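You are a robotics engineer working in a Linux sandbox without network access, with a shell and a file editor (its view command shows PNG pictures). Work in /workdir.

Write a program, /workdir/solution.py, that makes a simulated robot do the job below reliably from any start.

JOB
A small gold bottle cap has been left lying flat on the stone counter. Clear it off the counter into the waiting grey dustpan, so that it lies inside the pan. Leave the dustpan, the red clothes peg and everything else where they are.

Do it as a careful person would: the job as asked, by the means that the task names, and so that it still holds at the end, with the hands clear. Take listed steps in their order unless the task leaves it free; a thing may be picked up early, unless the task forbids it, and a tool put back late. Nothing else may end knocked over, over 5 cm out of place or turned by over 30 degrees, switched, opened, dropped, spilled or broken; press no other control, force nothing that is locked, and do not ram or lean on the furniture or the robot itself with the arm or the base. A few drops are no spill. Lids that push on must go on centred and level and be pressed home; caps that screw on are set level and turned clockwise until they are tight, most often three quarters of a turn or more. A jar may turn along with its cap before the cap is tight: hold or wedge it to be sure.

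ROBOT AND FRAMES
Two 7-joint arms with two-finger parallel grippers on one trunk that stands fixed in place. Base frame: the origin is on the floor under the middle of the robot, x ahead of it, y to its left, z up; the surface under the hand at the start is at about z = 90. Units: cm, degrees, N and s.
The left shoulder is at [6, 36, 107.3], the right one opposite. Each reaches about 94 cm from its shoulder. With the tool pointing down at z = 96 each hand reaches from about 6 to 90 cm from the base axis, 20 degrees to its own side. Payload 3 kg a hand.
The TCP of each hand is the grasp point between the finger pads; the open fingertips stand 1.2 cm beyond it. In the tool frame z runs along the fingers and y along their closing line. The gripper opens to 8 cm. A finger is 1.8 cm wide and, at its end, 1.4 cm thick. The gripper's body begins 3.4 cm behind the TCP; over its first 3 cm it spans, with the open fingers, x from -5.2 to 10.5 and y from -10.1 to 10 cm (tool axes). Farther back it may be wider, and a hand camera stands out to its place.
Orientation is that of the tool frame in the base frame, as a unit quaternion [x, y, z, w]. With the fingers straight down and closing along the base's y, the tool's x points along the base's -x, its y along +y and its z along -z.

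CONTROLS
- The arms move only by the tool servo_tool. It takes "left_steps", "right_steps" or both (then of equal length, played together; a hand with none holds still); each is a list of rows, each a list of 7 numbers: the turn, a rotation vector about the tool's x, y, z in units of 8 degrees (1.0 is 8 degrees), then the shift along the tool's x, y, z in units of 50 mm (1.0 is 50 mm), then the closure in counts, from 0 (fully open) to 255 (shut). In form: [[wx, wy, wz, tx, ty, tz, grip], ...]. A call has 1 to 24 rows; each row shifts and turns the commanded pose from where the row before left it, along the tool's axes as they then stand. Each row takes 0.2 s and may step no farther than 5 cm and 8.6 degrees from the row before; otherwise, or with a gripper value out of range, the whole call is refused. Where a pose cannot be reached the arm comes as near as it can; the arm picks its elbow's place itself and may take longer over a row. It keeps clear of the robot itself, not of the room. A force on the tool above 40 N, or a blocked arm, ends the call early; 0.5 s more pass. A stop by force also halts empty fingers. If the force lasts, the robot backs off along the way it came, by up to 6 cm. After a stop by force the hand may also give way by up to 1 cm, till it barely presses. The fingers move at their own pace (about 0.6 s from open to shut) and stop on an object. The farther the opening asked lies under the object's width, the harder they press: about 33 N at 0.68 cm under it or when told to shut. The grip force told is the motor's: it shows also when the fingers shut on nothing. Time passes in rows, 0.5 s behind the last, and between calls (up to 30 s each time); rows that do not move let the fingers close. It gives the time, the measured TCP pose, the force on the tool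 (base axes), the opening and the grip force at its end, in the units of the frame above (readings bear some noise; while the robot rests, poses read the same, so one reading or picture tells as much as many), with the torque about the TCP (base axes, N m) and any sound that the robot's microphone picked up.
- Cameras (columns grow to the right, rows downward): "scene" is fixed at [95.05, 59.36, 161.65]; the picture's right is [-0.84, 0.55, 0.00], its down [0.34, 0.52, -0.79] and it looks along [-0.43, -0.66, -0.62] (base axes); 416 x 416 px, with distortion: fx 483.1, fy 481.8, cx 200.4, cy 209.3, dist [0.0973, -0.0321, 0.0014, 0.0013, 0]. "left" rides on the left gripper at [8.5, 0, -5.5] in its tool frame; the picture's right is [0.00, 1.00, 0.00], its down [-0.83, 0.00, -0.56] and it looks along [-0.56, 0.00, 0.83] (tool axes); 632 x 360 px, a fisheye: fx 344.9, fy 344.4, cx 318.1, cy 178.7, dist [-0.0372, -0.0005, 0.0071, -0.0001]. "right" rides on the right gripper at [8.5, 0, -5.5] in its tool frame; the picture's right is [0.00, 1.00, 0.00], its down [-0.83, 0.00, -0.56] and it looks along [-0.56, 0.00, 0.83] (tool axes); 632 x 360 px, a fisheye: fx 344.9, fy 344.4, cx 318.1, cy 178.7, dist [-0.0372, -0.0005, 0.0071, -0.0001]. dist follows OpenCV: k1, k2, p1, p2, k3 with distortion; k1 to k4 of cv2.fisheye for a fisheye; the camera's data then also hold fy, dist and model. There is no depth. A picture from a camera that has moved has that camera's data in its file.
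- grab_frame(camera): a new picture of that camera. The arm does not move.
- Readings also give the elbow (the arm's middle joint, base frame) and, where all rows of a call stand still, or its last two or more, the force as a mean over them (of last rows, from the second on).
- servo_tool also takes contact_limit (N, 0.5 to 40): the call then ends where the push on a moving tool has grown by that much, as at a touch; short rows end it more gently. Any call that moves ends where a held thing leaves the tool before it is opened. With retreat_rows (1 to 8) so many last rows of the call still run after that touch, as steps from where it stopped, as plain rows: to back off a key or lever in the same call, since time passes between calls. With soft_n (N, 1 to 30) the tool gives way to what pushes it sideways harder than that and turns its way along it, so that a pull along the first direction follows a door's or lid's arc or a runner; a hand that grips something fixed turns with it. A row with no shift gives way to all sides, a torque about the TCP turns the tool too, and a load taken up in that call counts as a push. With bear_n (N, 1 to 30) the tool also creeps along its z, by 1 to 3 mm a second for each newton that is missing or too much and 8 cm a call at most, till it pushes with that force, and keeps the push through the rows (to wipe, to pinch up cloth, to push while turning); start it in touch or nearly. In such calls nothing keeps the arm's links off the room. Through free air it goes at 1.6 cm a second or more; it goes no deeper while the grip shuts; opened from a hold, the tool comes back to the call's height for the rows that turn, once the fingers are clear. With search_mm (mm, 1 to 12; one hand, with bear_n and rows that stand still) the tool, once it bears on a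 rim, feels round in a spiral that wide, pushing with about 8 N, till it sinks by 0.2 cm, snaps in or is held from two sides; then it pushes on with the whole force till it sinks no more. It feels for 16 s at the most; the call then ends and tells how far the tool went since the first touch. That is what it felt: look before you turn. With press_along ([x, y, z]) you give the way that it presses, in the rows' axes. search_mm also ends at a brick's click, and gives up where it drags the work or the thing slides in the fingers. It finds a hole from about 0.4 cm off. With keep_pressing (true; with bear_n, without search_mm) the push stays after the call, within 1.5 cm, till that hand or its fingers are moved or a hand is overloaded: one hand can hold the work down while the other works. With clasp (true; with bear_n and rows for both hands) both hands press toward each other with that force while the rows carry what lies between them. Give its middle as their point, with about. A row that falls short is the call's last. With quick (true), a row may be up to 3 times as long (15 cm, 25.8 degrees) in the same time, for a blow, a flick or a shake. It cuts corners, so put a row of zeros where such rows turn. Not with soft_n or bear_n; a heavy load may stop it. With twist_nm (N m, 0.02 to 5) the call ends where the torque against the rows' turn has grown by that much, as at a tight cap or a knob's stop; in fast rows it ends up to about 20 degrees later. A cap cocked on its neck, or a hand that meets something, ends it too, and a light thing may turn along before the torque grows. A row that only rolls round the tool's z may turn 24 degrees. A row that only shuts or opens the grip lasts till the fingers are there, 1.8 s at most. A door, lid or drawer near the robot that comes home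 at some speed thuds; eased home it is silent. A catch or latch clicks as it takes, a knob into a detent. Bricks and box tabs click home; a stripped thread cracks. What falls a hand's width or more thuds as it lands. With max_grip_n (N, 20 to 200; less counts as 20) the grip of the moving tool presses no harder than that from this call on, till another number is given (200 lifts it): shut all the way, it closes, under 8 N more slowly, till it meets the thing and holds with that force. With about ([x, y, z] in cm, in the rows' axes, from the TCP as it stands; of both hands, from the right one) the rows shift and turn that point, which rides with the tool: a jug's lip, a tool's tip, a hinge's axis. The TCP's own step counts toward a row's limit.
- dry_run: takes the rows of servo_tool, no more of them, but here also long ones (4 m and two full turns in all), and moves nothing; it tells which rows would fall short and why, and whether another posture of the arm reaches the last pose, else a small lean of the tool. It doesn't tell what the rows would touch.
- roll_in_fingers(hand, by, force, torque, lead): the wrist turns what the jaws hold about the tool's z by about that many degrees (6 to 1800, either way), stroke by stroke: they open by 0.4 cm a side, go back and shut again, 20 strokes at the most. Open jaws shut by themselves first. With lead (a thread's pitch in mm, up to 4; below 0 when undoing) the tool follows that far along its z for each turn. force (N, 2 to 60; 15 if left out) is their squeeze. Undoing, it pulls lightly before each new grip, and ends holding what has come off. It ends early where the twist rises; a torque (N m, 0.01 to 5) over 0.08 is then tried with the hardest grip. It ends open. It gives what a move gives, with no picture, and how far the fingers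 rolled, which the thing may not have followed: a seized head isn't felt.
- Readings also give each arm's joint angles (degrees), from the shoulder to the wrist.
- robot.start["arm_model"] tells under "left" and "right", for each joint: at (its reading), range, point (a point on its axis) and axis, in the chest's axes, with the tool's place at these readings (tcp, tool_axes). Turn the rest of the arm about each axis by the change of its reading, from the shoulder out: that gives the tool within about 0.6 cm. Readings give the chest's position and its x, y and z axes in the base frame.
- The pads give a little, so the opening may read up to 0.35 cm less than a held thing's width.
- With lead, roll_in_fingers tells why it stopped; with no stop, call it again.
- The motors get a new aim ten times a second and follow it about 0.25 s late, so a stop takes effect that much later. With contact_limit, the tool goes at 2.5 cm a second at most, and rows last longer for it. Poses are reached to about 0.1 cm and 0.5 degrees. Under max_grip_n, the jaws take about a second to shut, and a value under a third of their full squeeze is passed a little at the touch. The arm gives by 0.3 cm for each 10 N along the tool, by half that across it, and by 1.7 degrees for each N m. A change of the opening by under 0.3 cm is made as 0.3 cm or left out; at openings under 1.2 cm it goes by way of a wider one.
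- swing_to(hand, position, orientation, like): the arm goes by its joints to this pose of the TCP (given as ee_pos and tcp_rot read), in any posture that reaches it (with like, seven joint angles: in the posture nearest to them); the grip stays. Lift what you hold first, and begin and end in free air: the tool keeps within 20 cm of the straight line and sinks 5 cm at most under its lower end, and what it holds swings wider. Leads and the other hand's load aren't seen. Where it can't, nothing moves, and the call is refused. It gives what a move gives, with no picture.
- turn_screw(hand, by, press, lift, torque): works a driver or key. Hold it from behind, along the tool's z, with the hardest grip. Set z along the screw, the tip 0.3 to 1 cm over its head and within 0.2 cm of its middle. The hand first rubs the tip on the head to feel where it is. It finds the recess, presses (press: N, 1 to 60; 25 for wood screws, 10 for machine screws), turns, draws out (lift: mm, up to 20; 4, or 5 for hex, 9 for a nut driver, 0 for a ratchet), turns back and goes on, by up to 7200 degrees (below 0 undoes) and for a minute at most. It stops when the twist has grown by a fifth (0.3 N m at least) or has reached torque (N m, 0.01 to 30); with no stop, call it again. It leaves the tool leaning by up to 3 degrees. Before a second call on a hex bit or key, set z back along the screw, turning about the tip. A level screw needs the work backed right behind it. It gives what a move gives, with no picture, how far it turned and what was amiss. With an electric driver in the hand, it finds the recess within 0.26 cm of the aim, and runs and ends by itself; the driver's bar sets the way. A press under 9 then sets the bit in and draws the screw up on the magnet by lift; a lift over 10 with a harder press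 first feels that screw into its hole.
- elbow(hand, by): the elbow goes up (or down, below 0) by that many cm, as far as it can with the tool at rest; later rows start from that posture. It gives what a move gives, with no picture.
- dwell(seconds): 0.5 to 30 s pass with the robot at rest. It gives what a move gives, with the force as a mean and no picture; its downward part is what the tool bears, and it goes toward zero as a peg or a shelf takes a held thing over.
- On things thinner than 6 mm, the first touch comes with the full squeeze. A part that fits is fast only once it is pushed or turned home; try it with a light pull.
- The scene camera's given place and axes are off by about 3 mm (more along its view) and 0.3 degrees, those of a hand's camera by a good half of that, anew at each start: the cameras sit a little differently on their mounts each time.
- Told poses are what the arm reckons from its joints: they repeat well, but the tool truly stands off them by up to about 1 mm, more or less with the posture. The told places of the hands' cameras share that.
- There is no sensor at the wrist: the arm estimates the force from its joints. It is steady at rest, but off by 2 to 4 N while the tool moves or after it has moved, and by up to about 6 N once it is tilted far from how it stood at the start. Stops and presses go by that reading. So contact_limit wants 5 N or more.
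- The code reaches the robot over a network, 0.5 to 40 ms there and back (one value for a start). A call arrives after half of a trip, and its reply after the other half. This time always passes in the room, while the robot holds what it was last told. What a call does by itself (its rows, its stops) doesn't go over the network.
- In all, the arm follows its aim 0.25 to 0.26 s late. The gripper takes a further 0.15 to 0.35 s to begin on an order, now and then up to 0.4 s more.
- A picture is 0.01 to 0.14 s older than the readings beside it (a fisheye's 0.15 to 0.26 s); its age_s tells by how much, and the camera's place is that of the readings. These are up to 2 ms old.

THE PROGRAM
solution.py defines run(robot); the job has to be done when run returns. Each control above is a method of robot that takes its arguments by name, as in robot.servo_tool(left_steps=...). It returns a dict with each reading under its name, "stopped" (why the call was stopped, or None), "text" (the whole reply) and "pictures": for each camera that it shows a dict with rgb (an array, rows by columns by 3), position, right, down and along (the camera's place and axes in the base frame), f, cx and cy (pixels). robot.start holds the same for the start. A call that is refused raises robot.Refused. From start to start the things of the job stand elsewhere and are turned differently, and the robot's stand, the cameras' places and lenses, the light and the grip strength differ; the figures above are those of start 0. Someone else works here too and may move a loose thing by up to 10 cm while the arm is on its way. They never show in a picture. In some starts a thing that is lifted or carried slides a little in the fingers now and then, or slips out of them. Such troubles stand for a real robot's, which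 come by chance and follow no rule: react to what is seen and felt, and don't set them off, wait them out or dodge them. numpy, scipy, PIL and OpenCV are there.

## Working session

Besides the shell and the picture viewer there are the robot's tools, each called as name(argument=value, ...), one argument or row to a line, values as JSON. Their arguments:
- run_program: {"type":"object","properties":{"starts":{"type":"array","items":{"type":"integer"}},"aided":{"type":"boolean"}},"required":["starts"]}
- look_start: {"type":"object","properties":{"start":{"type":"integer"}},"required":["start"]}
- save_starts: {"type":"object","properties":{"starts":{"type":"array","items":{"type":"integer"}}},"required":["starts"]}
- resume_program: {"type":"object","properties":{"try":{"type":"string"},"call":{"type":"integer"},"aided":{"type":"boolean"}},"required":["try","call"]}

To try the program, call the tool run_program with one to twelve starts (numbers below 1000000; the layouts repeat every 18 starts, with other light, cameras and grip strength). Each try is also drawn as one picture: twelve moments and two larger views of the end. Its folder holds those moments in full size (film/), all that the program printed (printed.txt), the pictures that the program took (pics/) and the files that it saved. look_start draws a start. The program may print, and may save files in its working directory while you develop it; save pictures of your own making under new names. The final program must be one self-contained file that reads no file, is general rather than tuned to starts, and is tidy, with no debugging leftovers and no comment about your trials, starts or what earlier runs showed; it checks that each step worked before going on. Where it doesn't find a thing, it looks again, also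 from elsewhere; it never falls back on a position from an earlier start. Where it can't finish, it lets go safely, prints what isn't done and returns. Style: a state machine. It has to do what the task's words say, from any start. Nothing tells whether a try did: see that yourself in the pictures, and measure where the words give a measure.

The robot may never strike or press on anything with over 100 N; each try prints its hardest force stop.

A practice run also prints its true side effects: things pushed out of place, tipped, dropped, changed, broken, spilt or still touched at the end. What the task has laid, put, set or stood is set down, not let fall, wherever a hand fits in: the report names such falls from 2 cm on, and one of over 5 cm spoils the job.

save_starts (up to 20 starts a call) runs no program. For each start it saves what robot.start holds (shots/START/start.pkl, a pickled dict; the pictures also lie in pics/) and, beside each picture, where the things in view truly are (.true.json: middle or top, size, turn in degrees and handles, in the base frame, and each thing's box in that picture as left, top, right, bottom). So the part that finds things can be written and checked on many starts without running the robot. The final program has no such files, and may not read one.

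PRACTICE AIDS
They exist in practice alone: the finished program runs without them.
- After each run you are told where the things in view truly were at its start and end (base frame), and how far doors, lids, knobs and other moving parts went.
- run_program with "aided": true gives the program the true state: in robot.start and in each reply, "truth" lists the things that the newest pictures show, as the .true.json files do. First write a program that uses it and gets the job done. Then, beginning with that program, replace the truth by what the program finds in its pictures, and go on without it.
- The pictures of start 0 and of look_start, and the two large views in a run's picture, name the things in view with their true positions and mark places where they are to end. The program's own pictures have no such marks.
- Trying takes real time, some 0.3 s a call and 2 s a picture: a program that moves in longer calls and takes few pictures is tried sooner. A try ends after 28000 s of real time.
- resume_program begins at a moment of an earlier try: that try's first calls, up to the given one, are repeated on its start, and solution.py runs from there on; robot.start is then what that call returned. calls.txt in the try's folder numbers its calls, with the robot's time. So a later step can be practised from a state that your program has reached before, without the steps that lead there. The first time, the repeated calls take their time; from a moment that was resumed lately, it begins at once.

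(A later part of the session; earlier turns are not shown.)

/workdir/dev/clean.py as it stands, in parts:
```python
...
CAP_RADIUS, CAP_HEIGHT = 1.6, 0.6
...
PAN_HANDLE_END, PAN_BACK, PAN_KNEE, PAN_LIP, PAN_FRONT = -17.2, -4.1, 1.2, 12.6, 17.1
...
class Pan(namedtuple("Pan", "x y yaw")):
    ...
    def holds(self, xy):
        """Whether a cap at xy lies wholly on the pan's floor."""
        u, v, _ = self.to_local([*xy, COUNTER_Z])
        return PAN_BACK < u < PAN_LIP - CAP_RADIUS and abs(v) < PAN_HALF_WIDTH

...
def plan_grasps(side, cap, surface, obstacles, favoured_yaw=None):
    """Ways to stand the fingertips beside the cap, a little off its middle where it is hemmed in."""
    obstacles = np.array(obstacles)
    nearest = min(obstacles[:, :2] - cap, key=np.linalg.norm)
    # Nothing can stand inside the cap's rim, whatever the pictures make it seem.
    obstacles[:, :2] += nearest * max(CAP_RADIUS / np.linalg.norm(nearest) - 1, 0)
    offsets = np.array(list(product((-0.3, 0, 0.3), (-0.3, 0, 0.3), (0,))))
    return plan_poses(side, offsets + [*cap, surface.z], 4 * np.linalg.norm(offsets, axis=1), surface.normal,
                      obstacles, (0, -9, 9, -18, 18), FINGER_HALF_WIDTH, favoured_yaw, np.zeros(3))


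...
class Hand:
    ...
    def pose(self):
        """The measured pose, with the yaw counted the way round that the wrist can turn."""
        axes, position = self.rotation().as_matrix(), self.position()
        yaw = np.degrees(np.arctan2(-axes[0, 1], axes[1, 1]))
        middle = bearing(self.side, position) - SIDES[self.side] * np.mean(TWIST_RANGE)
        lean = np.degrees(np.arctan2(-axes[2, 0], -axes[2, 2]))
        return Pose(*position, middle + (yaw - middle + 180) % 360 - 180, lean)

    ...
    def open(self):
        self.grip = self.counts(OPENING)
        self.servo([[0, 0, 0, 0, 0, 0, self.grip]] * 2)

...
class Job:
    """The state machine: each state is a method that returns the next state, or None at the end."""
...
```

run_program(
  starts=[4,11,12,13],
  aided=true,
)

```text
start 4: the program ran to its end; ended at 82 s after 71 calls; force stops 0; side effects: none; picture: runs/019_start4/film.png
truly, at the start (base frame, cm): crown cap middle [39.7, 15.2, 90.3], turned -154.0 degrees; dustpan middle [65.9, -15.4, 93.2], turned -178.0 degrees; peg jaw middle [44.5, 18.4, 90.5], turned to -0.0 degrees (shut 0.0, open 18.0); clothes peg middle [45.6, 18.2, 90.5], turned -90.0 degrees
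truly, at the end (base frame, cm): crown cap middle [56.2, -7.2, 90.7], turned 126.0 degrees; dustpan middle [65.9, -15.4, 93.2], turned -178.0 degrees; peg jaw middle [44.5, 18.4, 90.5], turned to -0.0 degrees (shut 0.0, open 18.0); clothes peg middle [45.6, 18.2, 90.5], turned -90.0 degrees; wiping cloth middle [61.4, 55.0, 90.1], its own corners [[56.6, 65.1, 90.1], [56.4, 45.3, 90.1], [56.9, 45.0, 90.3], [56.7, 64.9, 90.4]], 53% lying open
truly, parts that move: peg jaw turns from 0 (shut) to 18 (open) degrees: -0 at the start, -0 to -0 on the way, -0 at the end
h early 0.02
    offset [ 0.15 -0.05]
    pinch True 0.0 3.14 18.1
[24.2] grasp -> carry r at=[39.5 15.4 99.3  1.9  0. ] o=3.14 cap=[39.44 15.45] uv=[ 25.07 -32.14] pan=[  65.44  -15.95 -178.32]
=== let go at (0, -14.3) [65.03 -1.66]
carry was cut short: harness
[31.1] recover -> search r at=[65.  -1.7 99.5  1.8  0. ] o=4.85 cap=[39.44 15.45] uv=[ 25.07 -32.14] pan=[  65.44  -15.95 -178.32]
      truth crown cap [65.2, -1.3, 90.3] 157.0 180
[33.0] search -> choose_hand r at=[ 64.9  -1.7 113.1   1.9   0. ] o=4.85 cap=[65.02 -1.21] uv=[ -0.01 -14.75] pan=[  65.44  -15.95 -178.32]
[33.0] choose_hand -> aim r at=[ 64.9  -1.7 113.1   1.9   0. ] o=4.85 cap=[65.02 -1.21] uv=[ -0.01 -14.75] pan=[  65.44  -15.95 -178.32]
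[35.8] aim -> grasp r at=[ 65.   -1.1 103.9  30.4   0. ] o=4.85 cap=[64.88 -1.17] uv=[  0.13 -14.79] pan=[  65.44  -15.95 -178.32]
    offset [0. 0.]
    touch early 0.14
    offset [0. 0.]
    pinch True 0.02 3.14 18.6
[48.8] grasp -> carry r at=[64.8 -1.2 99.3 83.7  0. ] o=3.14 cap=[64.88 -1.17] uv=[  0.13 -14.79] pan=[  65.44  -15.95 -178.32]
=== let go at (6, -14.2) [59.03 -1.93]
carry was cut short: harness
[53.8] recover -> search r at=[59.1 -2.  99.6 83.7  0. ] o=4.85 cap=[64.88 -1.17] uv=[  0.13 -14.79] pan=[  65.44  -15.95 -178.32]
      truth crown cap [57.6, 13.0, 90.3] -80.0 180
[55.7] search -> choose_hand r at=[ 59.1  -1.9 113.   83.7   0. ] o=4.85 cap=[57.39 13.09] uv=[  7.21 -29.27] pan=[  65.44  -15.95 -178.32]
[55.7] choose_hand -> aim r at=[ 59.1  -1.9 113.   83.7   0. ] o=4.85 cap=[57.39 13.09] uv=[  7.21 -29.27] pan=[  65.44  -15.95 -178.32]
[59.3] aim -> grasp r at=[ 57.4  13.1 104.   43.5  -0. ] o=4.85 cap=[57.44 13.13] uv=[  7.15 -29.3 ] pan=[  65.44  -15.95 -178.32]
    offset [0.23 0.13]
    touch early 0.02
    offset [ 0.18 -0.03]
    pinch True 0.0 3.14 18.3
[72.3] grasp -> carry r at=[57.7 13.2 99.2  0.5  0.5] o=3.14 cap=[57.67 13.26] uv=[  6.92 -29.43] pan=[  65.44  -15.95 -178.32]
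=== let go at (11, -14.0) [54.04 -2.28]
carry was cut short: harness
[78.2] recover -> search r at=[54.1 -2.3 99.6  0.5  0. ] o=4.85 cap=[57.67 13.26] uv=[  6.92 -29.43] pan=[  65.44  -15.95 -178.32]
      truth crown cap [56.2, -7.2, 90.7] 126.0 0
[80.0] search -> check r at=[ 54.1  -2.3 113.    0.5   0. ] o=4.85 cap=[56.12 -7.19] uv=[ 9.24 -8.27] pan=[  65.67  -15.09 -177.75]
[81.9] check -> None r at=[ 54.1 -18.  113.   20.9  -0.5] o=4.85 cap=[56.05 -7.1 ] uv=[ 9.36 -8.69] pan=[  65.67  -15.5  -178.25]
Done: the cap lies in the dustpan.

start 11: the program ran to its end; ended at 55 s after 47 calls; force stops 1, the hardest at 40 N; side effects: none; picture: runs/019_start11/film.png
truly, at the start (base frame, cm): crown cap middle [38.3, -17.1, 90.3], turned -160.0 degrees; dustpan middle [59.0, -0.6, 93.2], turned -107.0 degrees; clothes peg middle [38.5, 13.0, 90.5], turned -90.0 degrees; peg jaw middle [37.4, 13.2, 90.5], turned to -0.0 degrees (shut 0.0, open 18.0); milk jug middle [60.7, 39.0, 96.0], turned 0.0 degrees; wiping cloth middle [51.4, 40.0, 90.1], its own corners [[46.6, 50.1, 90.1], [46.4, 30.3, 90.1], [46.9, 30.0, 90.3], [46.7, 49.9, 90.4]], 53% lying open
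truly, at the end (base frame, cm): crown cap middle [60.6, -12.2, 90.7], turned -160.0 degrees; dustpan middle [58.9, -0.5, 93.2], turned -107.0 degrees; wiping cloth middle [51.4, 40.0, 90.1], its own corners [[46.6, 50.1, 90.1], [46.4, 30.3, 90.1], [46.9, 30.0, 90.3], [46.7, 49.9, 90.4]], 53% lying open; clothes peg middle [38.5, 13.0, 90.5], turned -90.0 degrees; peg jaw middle [37.4, 13.2, 90.5], turned to -0.0 degrees (shut 0.0, open 18.0); strawberry middle [57.5, 56.4, 91.7], turned -91.0 degrees; milk jug middle [60.7, 39.0, 96.0], turned 0.0 degrees; fruit dish middle [59.0, 56.0, 92.1], turned -90.0 degrees; strawberry middle [60.7, 56.0, 92.0], turned -90.0 degrees; pestle middle [57.0, 73.0, 97.0], turned -90.0 degrees
truly, parts that move: peg jaw turns from 0 (shut) to 18 (open) degrees: -0 at the start, -0 to -0 on the way, -0 at the end
[3.7] begin -> choose_hand r at=[ 49.4 -30.4 112.9   0.   -0. ] o=8.0 cap=[ 38.4  -16.78] uv=[ 21.96 -14.85] pan=[  59.17   -0.3  -107.5 ]
[3.7] choose_hand -> aim r at=[ 49.4 -30.4 112.9   0.   -0. ] o=8.0 cap=[ 38.4  -16.78] uv=[ 21.96 -14.85] pan=[  59.17   -0.3  -107.5 ]
      truth crown cap [38.3, -17.1, 90.3] -160.0 0
      truth dustpan [59.0, -0.6, 93.2] -107.0 0
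[10.2] aim -> grasp r at=[ 38.4 -16.8 104.   30.7  -0.1] o=8.0 cap=[ 38.16 -17.17] uv=[ 21.69 -14.97] pan=[  58.66   -0.61 -106.45]
    offset [0.15 0.01]
    touch early 0.04
    offset [0.01 0.12]
    pinch True -0.01 3.12 21.6
[22.2] grasp -> carry r at=[ 38.3 -17.2  99.4  71.3  -0.1] o=3.12 cap=[ 38.31 -17.16] uv=[ 21.64 -14.83] pan=[  58.66   -0.61 -106.45]
=== let go at (12, 0) [ 55.26 -12.12]
carry was cut short: harness
[28.3] recover -> search r at=[ 55.3 -12.   99.6  71.3  -0.1] o=4.83 cap=[ 38.31 -17.16] uv=[ 21.64 -14.83] pan=[  58.66   -0.61 -106.45]
      truth crown cap [55.4, -11.7, 90.9] -161.0 6
[30.3] search -> choose_hand r at=[ 55.3 -12.1 113.1  71.4   0.2] o=4.83 cap=[ 55.35 -11.73] uv=[11.57 -0.15] pan=[  58.88   -0.71 -107.03]
[30.3] choose_hand -> aim r at=[ 55.3 -12.1 113.1  71.4   0.2] o=4.83 cap=[ 55.35 -11.73] uv=[11.57 -0.15] pan=[  58.88   -0.71 -107.03]
[33.7] aim -> grasp r at=[ 55.3 -11.8 104.   26.    0.3] o=4.83 cap=[ 55.43 -11.6 ] uv=[11.48 -0.08] pan=[  58.74   -0.6  -106.38]
    offset [-0.01 -0.08]
    HARD: stopped in row 12 (right hand): the force on the tool passed its limit at 40 N (the readings are from after the stop); the commanded pose is now the measured one [ 55.53 -11.48  91.78]
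    touch early 0.08
      truth crown cap [55.4, -11.6, 90.9] -161.0 6
    offset [0.   0.11]
    pinch True 0.0 3.15 22.2
[46.0] grasp -> carry r at=[ 55.5 -11.5  99.3  73.3  -8.5] o=3.15 cap=[ 55.42 -11.68] uv=[11.56 -0.07] pan=[  58.74   -0.6  -106.38]
=== let go at (12.3, 5) [ 60.07 -13.81]
carry was cut short: harness
[51.1] recover -> search r at=[ 60.1 -13.8  99.6  73.3  -0.1] o=4.85 cap=[ 55.42 -11.68] uv=[11.56 -0.07] pan=[  58.74   -0.6  -106.38]
      truth crown cap [60.6, -12.2, 90.7] -160.0 0
      truth dustpan [58.9, -0.5, 93.2] -107.0 0
[53.0] search -> check r at=[ 60.1 -13.8 113.   73.3  -0.1] o=4.85 cap=[ 60.57 -12.24] uv=[10.48  5.18] pan=[  58.79   -0.68 -107.55]
[55.3] check -> None r at=[ 50.6  -8.9 113.   31.3   0. ] o=4.85 cap=[ 60.83 -12.22] uv=[10.56  5.35] pan=[  58.77   -0.56 -106.83]
Done: the cap lies in the dustpan.

start 12: the program ran to its end; ended at 50 s after 43 calls; force stops 0; side effects: none; picture: runs/019_start12/film.png
truly, at the start (base frame, cm): crown cap middle [33.0, -6.8, 90.3], turned -18.0 degrees; dustpan middle [59.8, -10.2, 93.2], turned 43.0 degrees; peg jaw middle [34.5, 15.1, 90.5], turned to -0.0 degrees (shut 0.0, open 18.0); clothes peg middle [35.6, 14.9, 90.5], turned -90.0 degrees
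truly, at the end (base frame, cm): crown cap middle [87.0, -8.5, 90.3], turned 16.0 degrees; dustpan middle [59.8, -10.2, 93.2], turned 43.0 degrees; wiping cloth middle [51.4, 45.0, 90.1], its own corners [[46.6, 55.1, 90.1], [46.4, 35.3, 90.1], [46.9, 35.0, 90.3], [46.7, 54.9, 90.4]], 53% lying open; cutlery tub middle [99.8, -16.0, 99.8], turned -94.0 degrees; milk jug middle [60.7, 44.0, 96.0], turned 0.0 degrees; strawberry middle [57.5, 61.4, 91.7], turned -91.0 degrees; fruit dish middle [59.0, 61.0, 92.1], turned -90.0 degrees; strawberry middle [60.7, 61.0, 92.0], turned -90.0 degrees; spatula middle [101.9, 2.8, 91.8], turned -14.0 degrees; dish rack middle [107.5, -3.5, 95.1], turned -94.0 degrees
truly, parts that move: peg jaw turns from 0 (shut) to 18 (open) degrees: -0 at the start, -0 to -0 on the way, -0 at the end
pan=[59.44 -9.59 42.83]
      truth crown cap [33.0, -6.8, 90.3] -18.0 0
      truth dustpan [59.8, -10.2, 93.2] 43.0 0
[9.8] aim -> grasp l at=[ 32.5  -6.  104.1 -58.    0.2] o=8.0 cap=[32.75 -6.95] uv=[-16.92  20.2 ] pan=[ 58.88 -10.36  42.62]
    offset [0.27 0.22]
    touch early 0.03
    offset [0.12 0.08]
    pinch True 0.0 3.14 15.9
[23.7] grasp -> carry l at=[  33.1   -6.7   99.4 -153.3   -0. ] o=3.15 cap=[33.02 -6.73] uv=[-16.57  20.18] pan=[ 58.88 -10.36  42.62]
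=== let go at (20.5, -13.0) [82.77 -6.04]
carry was cut short: harness
[31.9] recover -> search l at=[ 82.7  -6.   99.5 -28.8  35. ] o=4.84 cap=[33.02 -6.73] uv=[-16.57  20.18] pan=[ 58.88 -10.36  42.62]
      truth crown cap [87.0, -8.5, 90.3] 16.0 180
[36.9] search -> choose_hand l at=[ 69.2   1.4 113.  -28.7   0.2] o=4.84 cap=[86.78 -8.66] uv=[ 21.4  -17.38] pan=[ 59.25 -10.16  42.2 ]
[36.9] choose_hand -> look_again l at=[ 69.2   1.4 113.  -28.7   0.2] o=4.84 cap=[86.78 -8.66] uv=[ 21.4  -17.38] pan=[ 59.25 -10.16  42.2 ]
[45.3] look_again -> search r at=[ 74.1 -12.8 113.   18.9  -0.3] o=8.0 cap=[86.78 -8.66] uv=[ 21.4  -17.38] pan=[ 59.25 -10.16  42.2 ]
[45.3] search -> choose_hand r at=[ 74.1 -12.8 113.   18.9  -0.3] o=8.0 cap=[87.69 -8.48] uv=[ 21.61 -17.41] pan=[ 60.01 -10.39  42.8 ]
[45.3] choose_hand -> look_again r at=[ 74.1 -12.8 113.   18.9  -0.3] o=8.0 cap=[87.69 -8.48] uv=[ 21.61 -17.41] pan=[ 60.01 -10.39  42.8 ]
[47.4] look_again -> search r at=[ 74.2 -13.  113.   18.4   0.2] o=8.0 cap=[87.69 -8.48] uv=[ 21.61 -17.41] pan=[ 60.01 -10.39  42.8 ]
[47.4] search -> choose_hand r at=[ 74.2 -13.  113.   18.4   0.2] o=8.0 cap=[87.45 -8.6 ] uv=[ 21.52 -17.41] pan=[ 59.82 -10.25  42.4 ]
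[47.4] choose_hand -> look_again r at=[ 74.2 -13.  113.   18.4   0.2] o=8.0 cap=[87.45 -8.6 ] uv=[ 21.52 -17.41] pan=[ 59.82 -10.25  42.4 ]
[49.7] look_again -> search r at=[ 70.4 -14.3 113.   18.8   0. ] o=8.0 cap=[87.45 -8.6 ] uv=[ 21.52 -17.41] pan=[ 59.82 -10.25  42.4 ]
[49.7] search -> choose_hand r at=[ 70.4 -14.3 113.   18.8   0. ] o=8.0 cap=[87.38 -8.64] uv=[ 21.55 -17.37] pan=[ 59.75 -10.31  42.33]
[49.7] choose_hand -> look_again r at=[ 70.4 -14.3 113.   18.8   0. ] o=8.0 cap=[87.38 -8.64] uv=[ 21.55 -17.37] pan=[ 59.75 -10.31  42.33]
[49.7] look_again -> None r at=[ 70.4 -14.3 113.   18.8   0. ] o=8.0 cap=[87.38 -8.64] uv=[ 21.55 -17.37] pan=[ 59.75 -10.31  42.33]
Not done: the cap was not seen to lie in the dustpan, because neither hand can both take the cap and reach into the dustpan.

start 13: the program ran to its end; ended at 100 s after 80 calls; force stops 0; side effects: none; picture: runs/019_start13/film.png
truly, at the start (base frame, cm): crown cap middle [31.6, -17.7, 90.3], turned -163.0 degrees; dustpan middle [59.1, -25.6, 93.2], turned 135.0 degrees; clothes peg middle [35.6, 1.7, 90.5], turned -90.0 degrees; peg jaw middle [34.5, 1.9, 90.5], turned to -0.0 degrees (shut 0.0, open 18.0); milk jug middle [60.7, 34.0, 96.0], turned 0.0 degrees
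truly, at the end (base frame, cm): crown cap middle [51.5, -18.5, 90.7], turned -68.0 degrees; dustpan middle [59.2, -26.2, 93.2], turned 133.0 degrees; clothes peg middle [35.6, 1.7, 90.5], turned -90.0 degrees; peg jaw middle [34.5, 1.9, 90.5], turned to -0.0 degrees (shut 0.0, open 18.0)
truly, parts that move: peg jaw turns from 0 (shut) to 18 (open) degrees: -0 at the start, -0 to -0 on the way, -0 at the end
search -> choose_hand l at=[ 57.3 -10.1 113.1 -45.8   0. ] o=4.83 cap=[ 57.56 -10.5 ] uv=[11.44 -9.89] pan=[ 58.59 -25.58 134.72]
[30.4] choose_hand -> aim l at=[ 57.3 -10.1 113.1 -45.8   0. ] o=4.83 cap=[ 57.56 -10.5 ] uv=[11.44 -9.89] pan=[ 58.59 -25.58 134.72]
[33.0] aim -> grasp l at=[ 57.7 -10.5 103.9 -42.2   0.3] o=4.83 cap=[ 57.71 -10.53] uv=[11.44 -9.86] pan=[ 58.6  -25.61 134.12]
    offset [ 0.08 -0.09]
    touch early -0.58
    offset [0.1 0.1]
    pinch False 0.11 3.04 16.3
[46.9] grasp -> aim l at=[ 57.8 -10.6  91.8  43.3  -0.2] o=4.76 cap=[ 57.79 -10.62] uv=[11.32 -9.86] pan=[ 58.6  -25.61 134.12]
      truth dustpan [59.1, -25.8, 93.2] 134.0 0
[51.8] aim -> grasp l at=[ 57.8 -10.5 104.1 -42.2  -0.1] o=4.76 cap=[ 57.74 -10.57] uv=[11.73 -9.88] pan=[ 58.7  -25.87 133.68]
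    offset [ 0.07 -0.09]
    touch early -0.67
    offset [0.02 0.08]
    pinch True 0.05 3.08 17.7
[65.8] grasp -> carry l at=[ 57.8 -10.6  99.4  40.4   0.4] o=3.08 cap=[ 57.81 -10.66] uv=[11.62 -9.87] pan=[ 58.7  -25.87 133.68]
=== let go at (13, 10.5) [ 42.12 -23.72]
carry was cut short: harness
[72.0] recover -> search l at=[ 42.1 -23.7  99.6  40.4   0. ] o=4.79 cap=[ 57.81 -10.66] uv=[11.62 -9.87] pan=[ 58.7  -25.87 133.68]
      truth crown cap [39.7, -20.3, 90.4] -69.0 4
      truth dustpan [59.2, -26.2, 93.2] 133.0 0
[73.9] search -> choose_hand l at=[ 42.1 -23.7 113.   40.4   0. ] o=4.79 cap=[ 39.68 -20.66] uv=[17.5  10.11] pan=[ 58.96 -26.7  132.6 ]
[73.9] choose_hand -> aim l at=[ 42.1 -23.7 113.   40.4   0. ] o=4.79 cap=[ 39.68 -20.66] uv=[17.5  10.11] pan=[ 58.96 -26.7  132.6 ]
[78.7] aim -> grasp l at=[ 39.7 -20.6 104.  -59.6  -0.1] o=4.79 cap=[ 39.5  -20.23] uv=[17.25 10.02] pan=[ 58.49 -26.36 131.95]
    offset [ 0.03 -0.12]
    touch early 0.02
    offset [ 0.15 -0.09]
    pinch True 0.0 3.11 17.5
[90.9] grasp -> carry l at=[ 39.5 -20.2  99.4 -49.6   9. ] o=3.11 cap=[ 39.53 -20.35] uv=[17.14 10.08] pan=[ 58.49 -26.36 131.95]
=== let go at (11.5, 0) [ 50.8  -17.81]
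carry was cut short: harness
[96.5] recover -> search l at=[ 50.8 -17.7  99.6 -49.4   0.3] o=4.83 cap=[ 39.53 -20.35] uv=[17.14 10.08] pan=[ 58.49 -26.36 131.95]
      truth crown cap [51.5, -18.5, 90.7] -68.0 0
[98.4] search -> check l at=[ 50.8 -17.7 112.9 -49.4   0.3] o=4.83 cap=[ 51.2 -18.4] uv=[10.91  0.17] pan=[ 58.78 -26.25 133.13]
[99.8] check -> None l at=[ 50.8 -17.1 113.  -49.9  -0.2] o=4.83 cap=[ 51.21 -18.46] uv=[10.76  0.19] pan=[ 58.64 -26.24 132.7 ]
Done: the cap lies in the dustpan.
```

```bash
cd /workdir; python3 - <<'EOF'
p='dev/clean.py'
s=open(p).read()
def rep(a,b):
    global s
    assert s.count(a)==1,(a,s.count(a))
    s=s.replace(a,b)
rep('''        """Whether a cap at xy lies wholly on the pan's floor."""''','''        """Whether a cap at xy lies on the pan's floor, well clear of the lip."""''')
rep("PAN_BACK < u < PAN_LIP - CAP_RADIUS and","PAN_BACK < u < PAN_LIP - CAP_RADIUS - 1 and")
open(p,'w').write(s)
EOF
cat > dev/probe_lean.txt <<'EOF'


_plan_grasps = plan_grasps
def run(robot):
    global plan_grasps
    lean = 18 if robot.start["right_ee_pos"][0] > 54 else -18
    print("forcing lean", lean)
    plan_grasps = lambda *a: [p for p in _plan_grasps(*a) if p.pose.lean == lean]
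    Job(robot).run()
EOF
cat dev/clean.py dev/trace.txt dev/probe_lean.txt > solution.py
```

```text
(no output)
```

run_program(
  starts=[4,11,15,13],
  aided=true,
)

```text
start 4: the program ran to its end; ended at 40 s after 31 calls; force stops 0; side effects: none; picture: runs/020_start4/film.png
truly, at the start (base frame, cm): crown cap middle [39.7, 15.2, 90.3], turned -154.0 degrees; dustpan middle [65.9, -15.4, 93.2], turned -178.0 degrees; peg jaw middle [44.5, 18.4, 90.5], turned to -0.0 degrees (shut 0.0, open 18.0); clothes peg middle [45.6, 18.2, 90.5], turned -90.0 degrees
truly, at the end (base frame, cm): crown cap middle [62.0, -15.5, 90.7], turned -155.0 degrees; dustpan middle [65.9, -15.4, 93.2], turned -178.0 degrees; peg jaw middle [44.5, 18.4, 90.5], turned to -0.0 degrees (shut 0.0, open 18.0); clothes peg middle [45.6, 18.2, 90.5], turned -90.0 degrees; wiping cloth middle [61.4, 55.0, 90.1], its own corners [[56.6, 65.1, 90.1], [56.4, 45.3, 90.1], [56.9, 45.0, 90.3], [56.7, 64.9, 90.4]], 53% lying open
truly, parts that move: peg jaw turns from 0 (shut) to 18 (open) degrees: -0 at the start, -0 to -0 on the way, -0 at the end
forcing lean 18
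[4.2] begin -> choose_hand r at=[ 59.1 -26.5 113.    0.   -0. ] o=8.0 cap=[39.24 14.8 ] uv=[ 25.3 -31.5] pan=[  65.44  -15.95 -178.32]
[4.2] choose_hand -> aim r at=[ 59.1 -26.5 113.    0.   -0. ] o=8.0 cap=[39.24 14.8 ] uv=[ 25.3 -31.5] pan=[  65.44  -15.95 -178.32]
[11.0] aim -> grasp r at=[ 39.2  14.8 104.   56.6   0.1] o=8.0 cap=[39.44 15.12] uv=[ 25.09 -31.82] pan=[  65.44  -15.95 -178.32]
    offset [-0.05  0.38]
    touch early 0.02
    offset [ 0.19 -0.07]
    pinch True -0.01 2.96 17.6
[24.2] grasp -> carry r at=[39.1 15.5 99.3  1.5 17.8] o=2.96 cap=[39.39 15.5 ] uv=[ 25.12 -32.2 ] pan=[  65.44  -15.95 -178.32]
[28.1] carry -> place r at=[ 58.3 -16.2  99.7   1.    0.2] o=2.96 cap=[39.39 15.5 ] uv=[ 25.39 -31.59] pan=[  65.81  -15.23 -178.1 ]
    stop at 33.2 [ 61.54 -15.33  92.19] 0.55
place was cut short: stopped in row 10 (right hand): the held thing left the tool; the commanded pose is now the measured one
[36.0] recover -> search r at=[ 61.5 -15.3  92.2   1.5   0.1] o=4.81 cap=[39.39 15.5 ] uv=[ 25.39 -31.59] pan=[  65.81  -15.23 -178.1 ]
[38.3] search -> check r at=[ 61.5 -15.4 113.    1.5   0.2] o=4.81 cap=[ 61.89 -15.37] uv=[3.92 0.01] pan=[  65.81  -15.23 -178.1 ]
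[40.1] check -> None r at=[ 54.1 -18.1 113.   20.3   0.3] o=4.81 cap=[ 62.03 -15.34] uv=[ 3.58 -0.17] pan=[  65.61  -15.4  -178.25]
Done: the cap lies in the dustpan.

start 11: the program ran to its end; ended at 52 s after 39 calls; force stops 0; side effects: none; picture: runs/020_start11/film.png
truly, at the start (base frame, cm): crown cap middle [38.3, -17.1, 90.3], turned -160.0 degrees; dustpan middle [59.0, -0.6, 93.2], turned -107.0 degrees; clothes peg middle [38.5, 13.0, 90.5], turned -90.0 degrees; peg jaw middle [37.4, 13.2, 90.5], turned to -0.0 degrees (shut 0.0, open 18.0); milk jug middle [60.7, 39.0, 96.0], turned 0.0 degrees; wiping cloth middle [51.4, 40.0, 90.1], its own corners [[46.6, 50.1, 90.1], [46.4, 30.3, 90.1], [46.9, 30.0, 90.3], [46.7, 49.9, 90.4]], 53% lying open
truly, at the end (base frame, cm): crown cap middle [57.7, -4.6, 90.7], turned -165.0 degrees; dustpan middle [59.0, -0.6, 93.2], turned -107.0 degrees; wiping cloth middle [51.4, 40.0, 90.1], its own corners [[46.6, 50.1, 90.1], [46.4, 30.3, 90.1], [46.9, 30.0, 90.3], [46.7, 49.9, 90.4]], 53% lying open; clothes peg middle [38.5, 13.0, 90.5], turned -90.0 degrees; peg jaw middle [37.4, 13.2, 90.5], turned to -0.0 degrees (shut 0.0, open 18.0); strawberry middle [57.5, 56.4, 91.7], turned -91.0 degrees; milk jug middle [60.7, 39.0, 96.0], turned 0.0 degrees; fruit dish middle [59.0, 56.0, 92.1], turned -90.0 degrees; strawberry middle [60.7, 56.0, 92.0], turned -90.0 degrees; pestle middle [57.0, 73.0, 97.0], turned -90.0 degrees
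truly, parts that move: peg jaw turns from 0 (shut) to 18 (open) degrees: -0 at the start, -0 to -0 on the way, -0 at the end
forcing lean -18
[3.8] begin -> choose_hand r at=[ 49.4 -30.5 113.    0.   -0. ] o=8.0 cap=[ 38.4  -16.78] uv=[ 21.96 -14.85] pan=[  59.17   -0.3  -107.5 ]
[3.8] choose_hand -> aim r at=[ 49.4 -30.5 113.    0.   -0. ] o=8.0 cap=[ 38.4  -16.78] uv=[ 21.96 -14.85] pan=[  59.17   -0.3  -107.5 ]
[10.3] aim -> grasp r at=[ 38.3 -16.8 104.   30.6   0.1] o=8.0 cap=[ 38.14 -17.19] uv=[ 21.83 -14.95] pan=[  58.89   -0.79 -107.28]
    offset [0.21 0.09]
    touch early 0.01
    offset [-0.02 -0.01]
    pinch False 0.13 2.92 21.2
[22.8] grasp -> aim r at=[ 38.6 -16.6  91.8  71.6 -17.5] o=4.75 cap=[ 38.35 -17.11] uv=[ 21.68 -14.78] pan=[  58.89   -0.79 -107.28]
[26.6] aim -> grasp r at=[ 38.3 -17.1 103.9  30.3   0.3] o=4.75 cap=[ 38.   -17.94] uv=[ 22.55 -14.85] pan=[  58.82   -0.75 -107.05]
    offset [0.18 0.02]
    touch early 0.05
    offset [-0.03  0.1 ]
    pinch True -0.01 3.02 22.1
[38.8] grasp -> carry r at=[ 38.2 -17.6  99.5  76.6 -18. ] o=3.02 cap=[ 38.19 -17.92] uv=[ 22.47 -14.69] pan=[  58.82   -0.75 -107.05]
[41.5] carry -> place r at=[56.8 -7.7 99.5 71.6 -0. ] o=3.02 cap=[ 38.19 -17.92] uv=[ 22.45 -14.87] pan=[  58.85   -0.65 -106.58]
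    touch early None
[49.7] place -> check r at=[57.6 -4.7 99.7 75.2  0.2] o=4.78 cap=[ 38.19 -17.92] uv=[ 22.45 -14.87] pan=[  58.85   -0.65 -106.58]
[51.9] check -> None r at=[ 50.8  -8.8 113.   31.   -0.1] o=4.78 cap=[57.73 -4.42] uv=[4.04 0.05] pan=[  58.85   -0.54 -106.9 ]
Done: the cap lies in the dustpan.

start 15: the program ran to its end; ended at 313 s after 268 calls; force stops 0; side effects: none; picture: runs/020_start15/film.png
truly, at the start (base frame, cm): crown cap middle [42.7, 14.9, 90.3], turned 60.0 degrees; dustpan middle [71.5, -7.7, 93.2], turned 137.0 degrees; peg jaw middle [36.4, 23.2, 90.5], turned to -0.0 degrees (shut 0.0, open 18.0); clothes peg middle [37.5, 23.0, 90.5], turned -90.0 degrees
truly, at the end (base frame, cm): crown cap middle [48.4, 20.3, 90.3], turned 88.0 degrees; dustpan middle [71.5, -7.7, 93.2], turned 137.0 degrees; clothes peg middle [37.5, 23.0, 90.5], turned -90.0 degrees; peg jaw middle [36.4, 23.2, 90.5], turned to -0.0 degrees (shut 0.0, open 18.0); wiping cloth middle [56.4, 50.0, 90.1], its own corners [[51.6, 60.1, 90.1], [51.4, 40.2, 90.1], [51.9, 40.0, 90.3], [51.7, 59.9, 90.4]], 53% lying open; milk jug middle [65.7, 49.0, 96.0], turned 0.0 degrees; strawberry middle [62.5, 66.3, 91.7], turned -91.0 degrees
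truly, parts that move: peg jaw turns from 0 (shut) to 18 (open) degrees: -0 at the start, -0 to -0 on the way, -0 at the end
t 259.8 [48.11 19.11 92.02] 0.98
grasp was cut short: stopped in row 2 (right hand): the held thing left the tool; the commanded pose is now the measured one
[262.7] recover -> search r at=[48.1 19.1 92.  93.5 18.2] o=4.76 cap=[48.1  19.35] uv=[35.37 -3.97] pan=[ 70.61  -8.22 135.65]
[265.0] search -> choose_hand r at=[ 48.   19.1 113.1  93.6  18. ] o=4.76 cap=[47.71 19.58] uv=[35.81 -3.87] pan=[ 70.61  -8.22 135.65]
[265.0] choose_hand -> aim r at=[ 48.   19.1 113.1  93.6  18. ] o=4.76 cap=[47.71 19.58] uv=[35.81 -3.87] pan=[ 70.61  -8.22 135.65]
[268.4] aim -> grasp r at=[ 47.8  19.6 103.9  53.    0.2] o=4.76 cap=[47.96 19.62] uv=[35.66 -4.08] pan=[ 70.61  -8.22 135.65]
    offset [0.17 0.24]
    touch early -0.03
    offset [0.06 0.05]
    pinch True 0.05 2.97 16.7
    stop at 280.8 [48.19 19.61 93.26] 1.85
grasp was cut short: stopped in row 3 (right hand): the held thing left the tool; the commanded pose is now the measured one
[283.8] recover -> search r at=[48.2 19.6 93.3 97.3 17.8] o=4.79 cap=[48.13 19.87] uv=[35.71 -4.37] pan=[ 70.61  -8.22 135.65]
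[286.1] search -> choose_hand r at=[ 48.2  19.5 113.1  97.2  17.9] o=4.79 cap=[47.79 19.74] uv=[35.86 -4.05] pan=[ 70.61  -8.22 135.65]
[286.1] choose_hand -> aim r at=[ 48.2  19.5 113.1  97.2  17.9] o=4.79 cap=[47.79 19.74] uv=[35.86 -4.05] pan=[ 70.61  -8.22 135.65]
[289.7] aim -> grasp r at=[ 47.7  19.8 104.   53.   -0.5] o=4.79 cap=[47.99 19.99] uv=[35.89 -4.36] pan=[ 70.61  -8.22 135.65]
    offset [ 0.25 -0.2 ]
    touch early -0.02
    offset [0.01 0.11]
    pinch False 0.08 2.9 17.4
    stop at 301.5 [48.31 19.57 92.16] 2.2
grasp was cut short: stopped in row 2 (right hand): the held thing left the tool; the commanded pose is now the measured one
[304.6] recover -> search r at=[48.3 19.6 92.2 97.2 17.5] o=4.79 cap=[48.25 19.79] uv=[35.57 -4.4 ] pan=[ 70.61  -8.22 135.65]
[306.9] search -> choose_hand r at=[ 48.3  19.6 113.   97.2  17.3] o=4.79 cap=[47.83 19.85] uv=[35.91 -4.15] pan=[ 70.61  -8.22 135.65]
[306.9] choose_hand -> aim r at=[ 48.3  19.6 113.   97.2  17.3] o=4.79 cap=[47.83 19.85] uv=[35.91 -4.15] pan=[ 70.61  -8.22 135.65]
[310.5] aim -> grasp r at=[ 47.8  19.9 104.   53.2   0.4] o=4.79 cap=[48.07 20.15] uv=[35.95 -4.53] pan=[ 70.61  -8.22 135.65]
[310.5] grasp -> None r at=[ 47.8  19.9 104.   53.2   0.4] o=4.79 cap=[48.07 20.15] uv=[35.95 -4.53] pan=[ 70.61  -8.22 135.65]
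Not done: the cap was not seen to lie in the dustpan, because the fingers could not take it or keep hold of it.

start 13: the program ran to its end; ended at 38 s after 27 calls; force stops 0; side effects: none; picture: runs/020_start13/film.png
truly, at the start (base frame, cm): crown cap middle [31.6, -17.7, 90.3], turned -163.0 degrees; dustpan middle [59.1, -25.6, 93.2], turned 135.0 degrees; clothes peg middle [35.6, 1.7, 90.5], turned -90.0 degrees; peg jaw middle [34.5, 1.9, 90.5], turned to -0.0 degrees (shut 0.0, open 18.0); milk jug middle [60.7, 34.0, 96.0], turned 0.0 degrees
truly, at the end (base frame, cm): crown cap middle [55.9, -22.8, 90.7], turned 167.0 degrees; dustpan middle [59.1, -25.6, 93.2], turned 135.0 degrees; wiping cloth middle [51.4, 35.0, 90.1], its own corners [[46.6, 45.1, 90.1], [46.4, 25.2, 90.1], [46.9, 25.0, 90.3], [46.7, 44.9, 90.4]], 53% lying open; strawberry middle [57.5, 51.3, 91.7], turned -91.0 degrees; fruit dish middle [59.0, 51.0, 92.1], turned -90.0 degrees; clothes peg middle [35.6, 1.7, 90.5], turned -90.0 degrees; strawberry middle [60.7, 51.0, 92.0], turned -90.0 degrees; peg jaw middle [34.5, 1.9, 90.5], turned to -0.0 degrees (shut 0.0, open 18.0); milk jug middle [60.7, 34.0, 96.0], turned 0.0 degrees; pestle middle [57.0, 68.0, 97.0], turned -90.0 degrees
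truly, parts that move: peg jaw turns from 0 (shut) to 18 (open) degrees: -0 at the start, -0 to -0 on the way, -0 at the end
forcing lean -18
[3.8] begin -> choose_hand r at=[ 49.2 -47.7 113.    0.   -0.1] o=8.01 cap=[ 31.52 -17.54] uv=[24.77 14.02] pan=[ 58.85 -25.5  134.25]
[3.8] choose_hand -> aim r at=[ 49.2 -47.7 113.    0.   -0.1] o=8.01 cap=[ 31.52 -17.54] uv=[24.77 14.02] pan=[ 58.85 -25.5  134.25]
[11.2] aim -> grasp r at=[ 35.1 -14.9 104.   35.9   0.2] o=8.01 cap=[ 31.66 -17.55] uv=[24.78 13.93] pan=[ 58.96 -25.45 134.53]
    offset [-0.03 -0.12]
    touch early 0.04
    offset [-0.08 -0.01]
    pinch True -0.01 3.01 18.2
[24.1] grasp -> carry r at=[ 31.9 -17.8  99.3 -16.3 -17.9] o=3.01 cap=[ 31.62 -17.67] uv=[24.72 14.03] pan=[ 58.96 -25.45 134.53]
[27.1] carry -> place r at=[ 53.9 -20.3  99.6 -45.   -0.2] o=3.01 cap=[ 31.62 -17.67] uv=[24.8  14.07] pan=[ 58.9  -25.97 133.5 ]
    touch early None
[35.4] place -> check r at=[ 56.  -22.8  99.6 -45.8   0.2] o=4.76 cap=[ 31.62 -17.67] uv=[24.8  14.07] pan=[ 58.9  -25.97 133.5 ]
[38.1] check -> None r at=[ 48.3 -24.9 113.   14.4   0. ] o=4.76 cap=[ 56.14 -22.79] uv=[4.3  0.08] pan=[ 59.18 -25.82 134.03]
Done: the cap lies in the dustpan.
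```

```bash
cd /workdir; sed -i 's/obstacles, (0, -9, 9, -18, 18), FINGER_HALF_WIDTH/obstacles, (0, -9, 9), FINGER_HALF_WIDTH/' dev/clean.py; grep -n "(0, -9, 9" dev/clean.py; cp dev/clean.py solution.py; awk 'length>120{print FILENAME": "FNR": "length}' solution.py; python3 -m pyflakes solution.py 2>&1 | head; grep -n -i -E "trial|start [0-9]|debug|truth|open\(.+\)|imwrite|runs?/" solution.py; sed -n '/^class Hand/,$p' solution.py | sed -n '60,135p'; sed -n '/def choose_hand/,/def carry/p' solution.py
```

```text
462:                      obstacles, (0, -9, 9), FINGER_HALF_WIDTH, favoured_yaw, np.zeros(3))
python3.13: No module named pyflakes
597:    def open(self):
        strides = max(np.linalg.norm(change[:3]) / step, np.linalg.norm(change[3:]) / 7.5, 1)
        calls = int(np.ceil(strides / 22))
        count = int(np.ceil(strides / calls)) + 2
        pace = np.minimum(np.minimum(np.arange(count) + 1, count - np.arange(count)), 3)
        for call in range(calls):
            shares = (call + np.cumsum(pace) / pace.sum()) / calls
            self.servo(self.rows_through([Pose(*(start + share * change)) for share in shares]))

    def move(self, goal, step=4.0):
        """Goes to a pose; raises Stopped if the arm does not get there."""
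        self.head_for(goal, step)
        miss = np.subtract(goal, self.pose())
        if np.linalg.norm(miss[:3]) > 0.6 or np.linalg.norm(miss[3:]) > 3:
            raise Stopped(f"the {self.side} hand fell short")

    def move_to_height(self, z, step=3.0):
        if abs(self.position()[2] - z) > 0.5:
            self.head_for(self.pose().at(z), step)

    def vertical_rows(self, distance, step):
        count = int(np.ceil(abs(distance) / step))
        shift = self.rotation().inv().apply([0, 0, distance / max(count, 1)]) / 5
        return [[0, 0, 0, *shift.tolist(), self.grip]] * count

    def rise(self, distance):
        self.servo(self.vertical_rows(distance, 0.5))

    def feel_down(self, expected_z, lowest_z):
        """Sinks gently, to lowest_z at most; gives how far above expected_z it touched, or None without a touch.

        The force reading drifts in motion, so an early touch counts only when it is felt twice.
        """
        early = np.inf
        for attempt in range(4):
            if attempt:
                self.rise(0.4)
            free = max(self.position()[2] - expected_z - 0.4, 0)
            slow = max(self.position()[2] - free - lowest_z, 0.1)
            rows = self.vertical_rows(-free, max(0.2, free / 8.5)) + self.vertical_rows(-slow, max(0.09, slow / 14.5))
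            if not self.servo(rows, contact_limit=TOUCH_FORCE):
                return None
            last, early = early, self.position()[2] - expected_z
            if early < 0.25 or abs(last - early) < 0.12:
                break
        return early

    def open(self):
        self.grip = self.counts(OPENING)
        self.servo([[0, 0, 0, 0, 0, 0, self.grip]] * 2)

    def pinch(self):
        """Shuts the fingers lightly while they bear on the surface; True unless they ride up the cap's skirt."""
        height = self.position()[2]
        self.grip = 255
        self.servo([[0, 0, 0, 0, 0, 0, self.grip]] * 2, max_grip_n=GRIP_FORCE, bear_n=BEARING_FORCE)
        return self.position()[2] < height + 0.08

    def with_fingers_marked(self, pic):
        """This hand's picture, with a mask of what the fingers and a held cap hide."""
        profile = ((-0.1, 1.3), (1.5, 1.3), (-0.1, -3.0), (1.6, 0.0), (3.6, -1.9), (3.6, -3.0))
        solids = [[(x, sign * (self.opening() / 2 + y), z) for x in (-1.0, 1.0) for y, z in profile]
                  for sign in (-1, 1)]
        if self.holds_cap():
            solids.append([(1.85 * np.cos(a), 1.7 * np.sin(a), z) for a in np.arange(0, 6.28, 0.3) for z in (0.5, 1.3)])
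        masks = [outline_mask(pic, self.position() + self.rotation().apply(solid)) for solid in solids]
        return {**pic, "hidden": np.any(masks, axis=0)}

    def look(self):
        return self.with_fingers_marked(self.robot.grab_frame(camera=self.side)["pictures"][self.side])

    def station(self, x, y, yaw):
        """The pose at a place that is given for the left hand."""
        return Pose(x, SIDES[self.side] * y, TRAVEL_Z, SIDES[self.side] * yaw, 0)

    def travel(self, goal):
        """Rises clear of the things on the counter, then goes to a pose above them."""
    def choose_hand(self):
        """Picks the hand that reaches both the cap and the pan more easily."""
        options = []
        for side in SIDES:
            grasps = plan_grasps(side, self.cap, self.pan.surface(self.cap), self.pan.crest())
            placings = plan_placings(side, self.pan)
            if grasps and placings:
                options.append((grasps[0].cost + placings[0].cost + (side != self.hand.side), side, grasps, placings))
        for _, side, grasps, placings in sorted(options, key=lambda option: option[0]):
            self.use(side)
            self.placing = self.first_feasible(placings)
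            if self.placing and self.first_feasible(grasps):
                return self.aim
        self.trouble = "neither hand can both take the cap and reach into the dustpan"
        return self.look_again

    def look_again(self):
        """No way to the cap was found: takes the nearer hand's camera to a new place, to measure things anew."""
        self.second_looks += 1
        if self.second_looks > MAX_SECOND_LOOKS:
            return None
        self.use("left" if self.cap[1] > 0 else "right")
        self.hand.travel(self.hand.viewpoint(self.cap, back=6 * self.second_looks))
        return self.search

    def aim(self):
        """Looks at the cap and what lies round it from close by, and plans the grasp."""
        hand, expected = self.hand, self.cap
        hand.travel(hand.viewpoint(expected, back=0).at(AIM_Z))
        pic = hand.look()
        if not self.spot_cap(pic):
            self.vacated.append(expected)
            return self.search
        if not self.spot_pan(pic):
            self.spot_pan(self.scene_picture())
        if self.pan.holds(self.cap):
            return self.check
        if np.linalg.norm(self.cap - expected) > 3:
            return self.choose_hand
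        obstacles = np.vstack([self.pan.crest(), neighbours(pic, self.cap)])
        yaw = self.placing.pose.yaw + (0, 40, -40, 80, -80)[self.misses % 5]
        grasps = plan_grasps(hand.side, self.cap, self.pan.surface(self.cap), obstacles, yaw)
        self.grasping = self.first_feasible(grasps)
        if self.grasping is None:
            self.trouble = "there is no room for the fingers round the cap"
            return self.look_again
        return self.grasp

    def grasp(self):
        """Comes down round the cap, feels for the surface, pinches the cap's rim and lifts it."""
        hand, pose = self.hand, self.grasping.pose
        self.grasps += 1
        if self.grasps > MAX_GRASPS:
            self.trouble = "the fingers could not take it or keep hold of it"
            return None
        hand.grip = hand.counts(OPENING)
        hand.move(self.grasping.hover)
        hand.move(pose.at(pose.z + APPROACH), step=2.0)
        offset = self.cap_offset()
        if offset is None:
            return self.aim
        self.cap = self.cap + offset
        hand.move(Pose(*(pose + np.array([*offset, APPROACH / 2, 0, 0]))))
        early = hand.feel_down(pose.z, COUNTER_Z + FINGER_TIP - 0.7)
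        offset = self.cap_offset()
        if early is not None and early < 0.5 and offset is not None:
            seated = hand.pinch()
            if hand.holds_cap() and (seated or self.misses > 2):
                hand.move_to_height(CARRY_Z, step=1.5)
                return self.carry
            hand.open()
        self.misses += 1
        return self.aim

    def carry(self):
```

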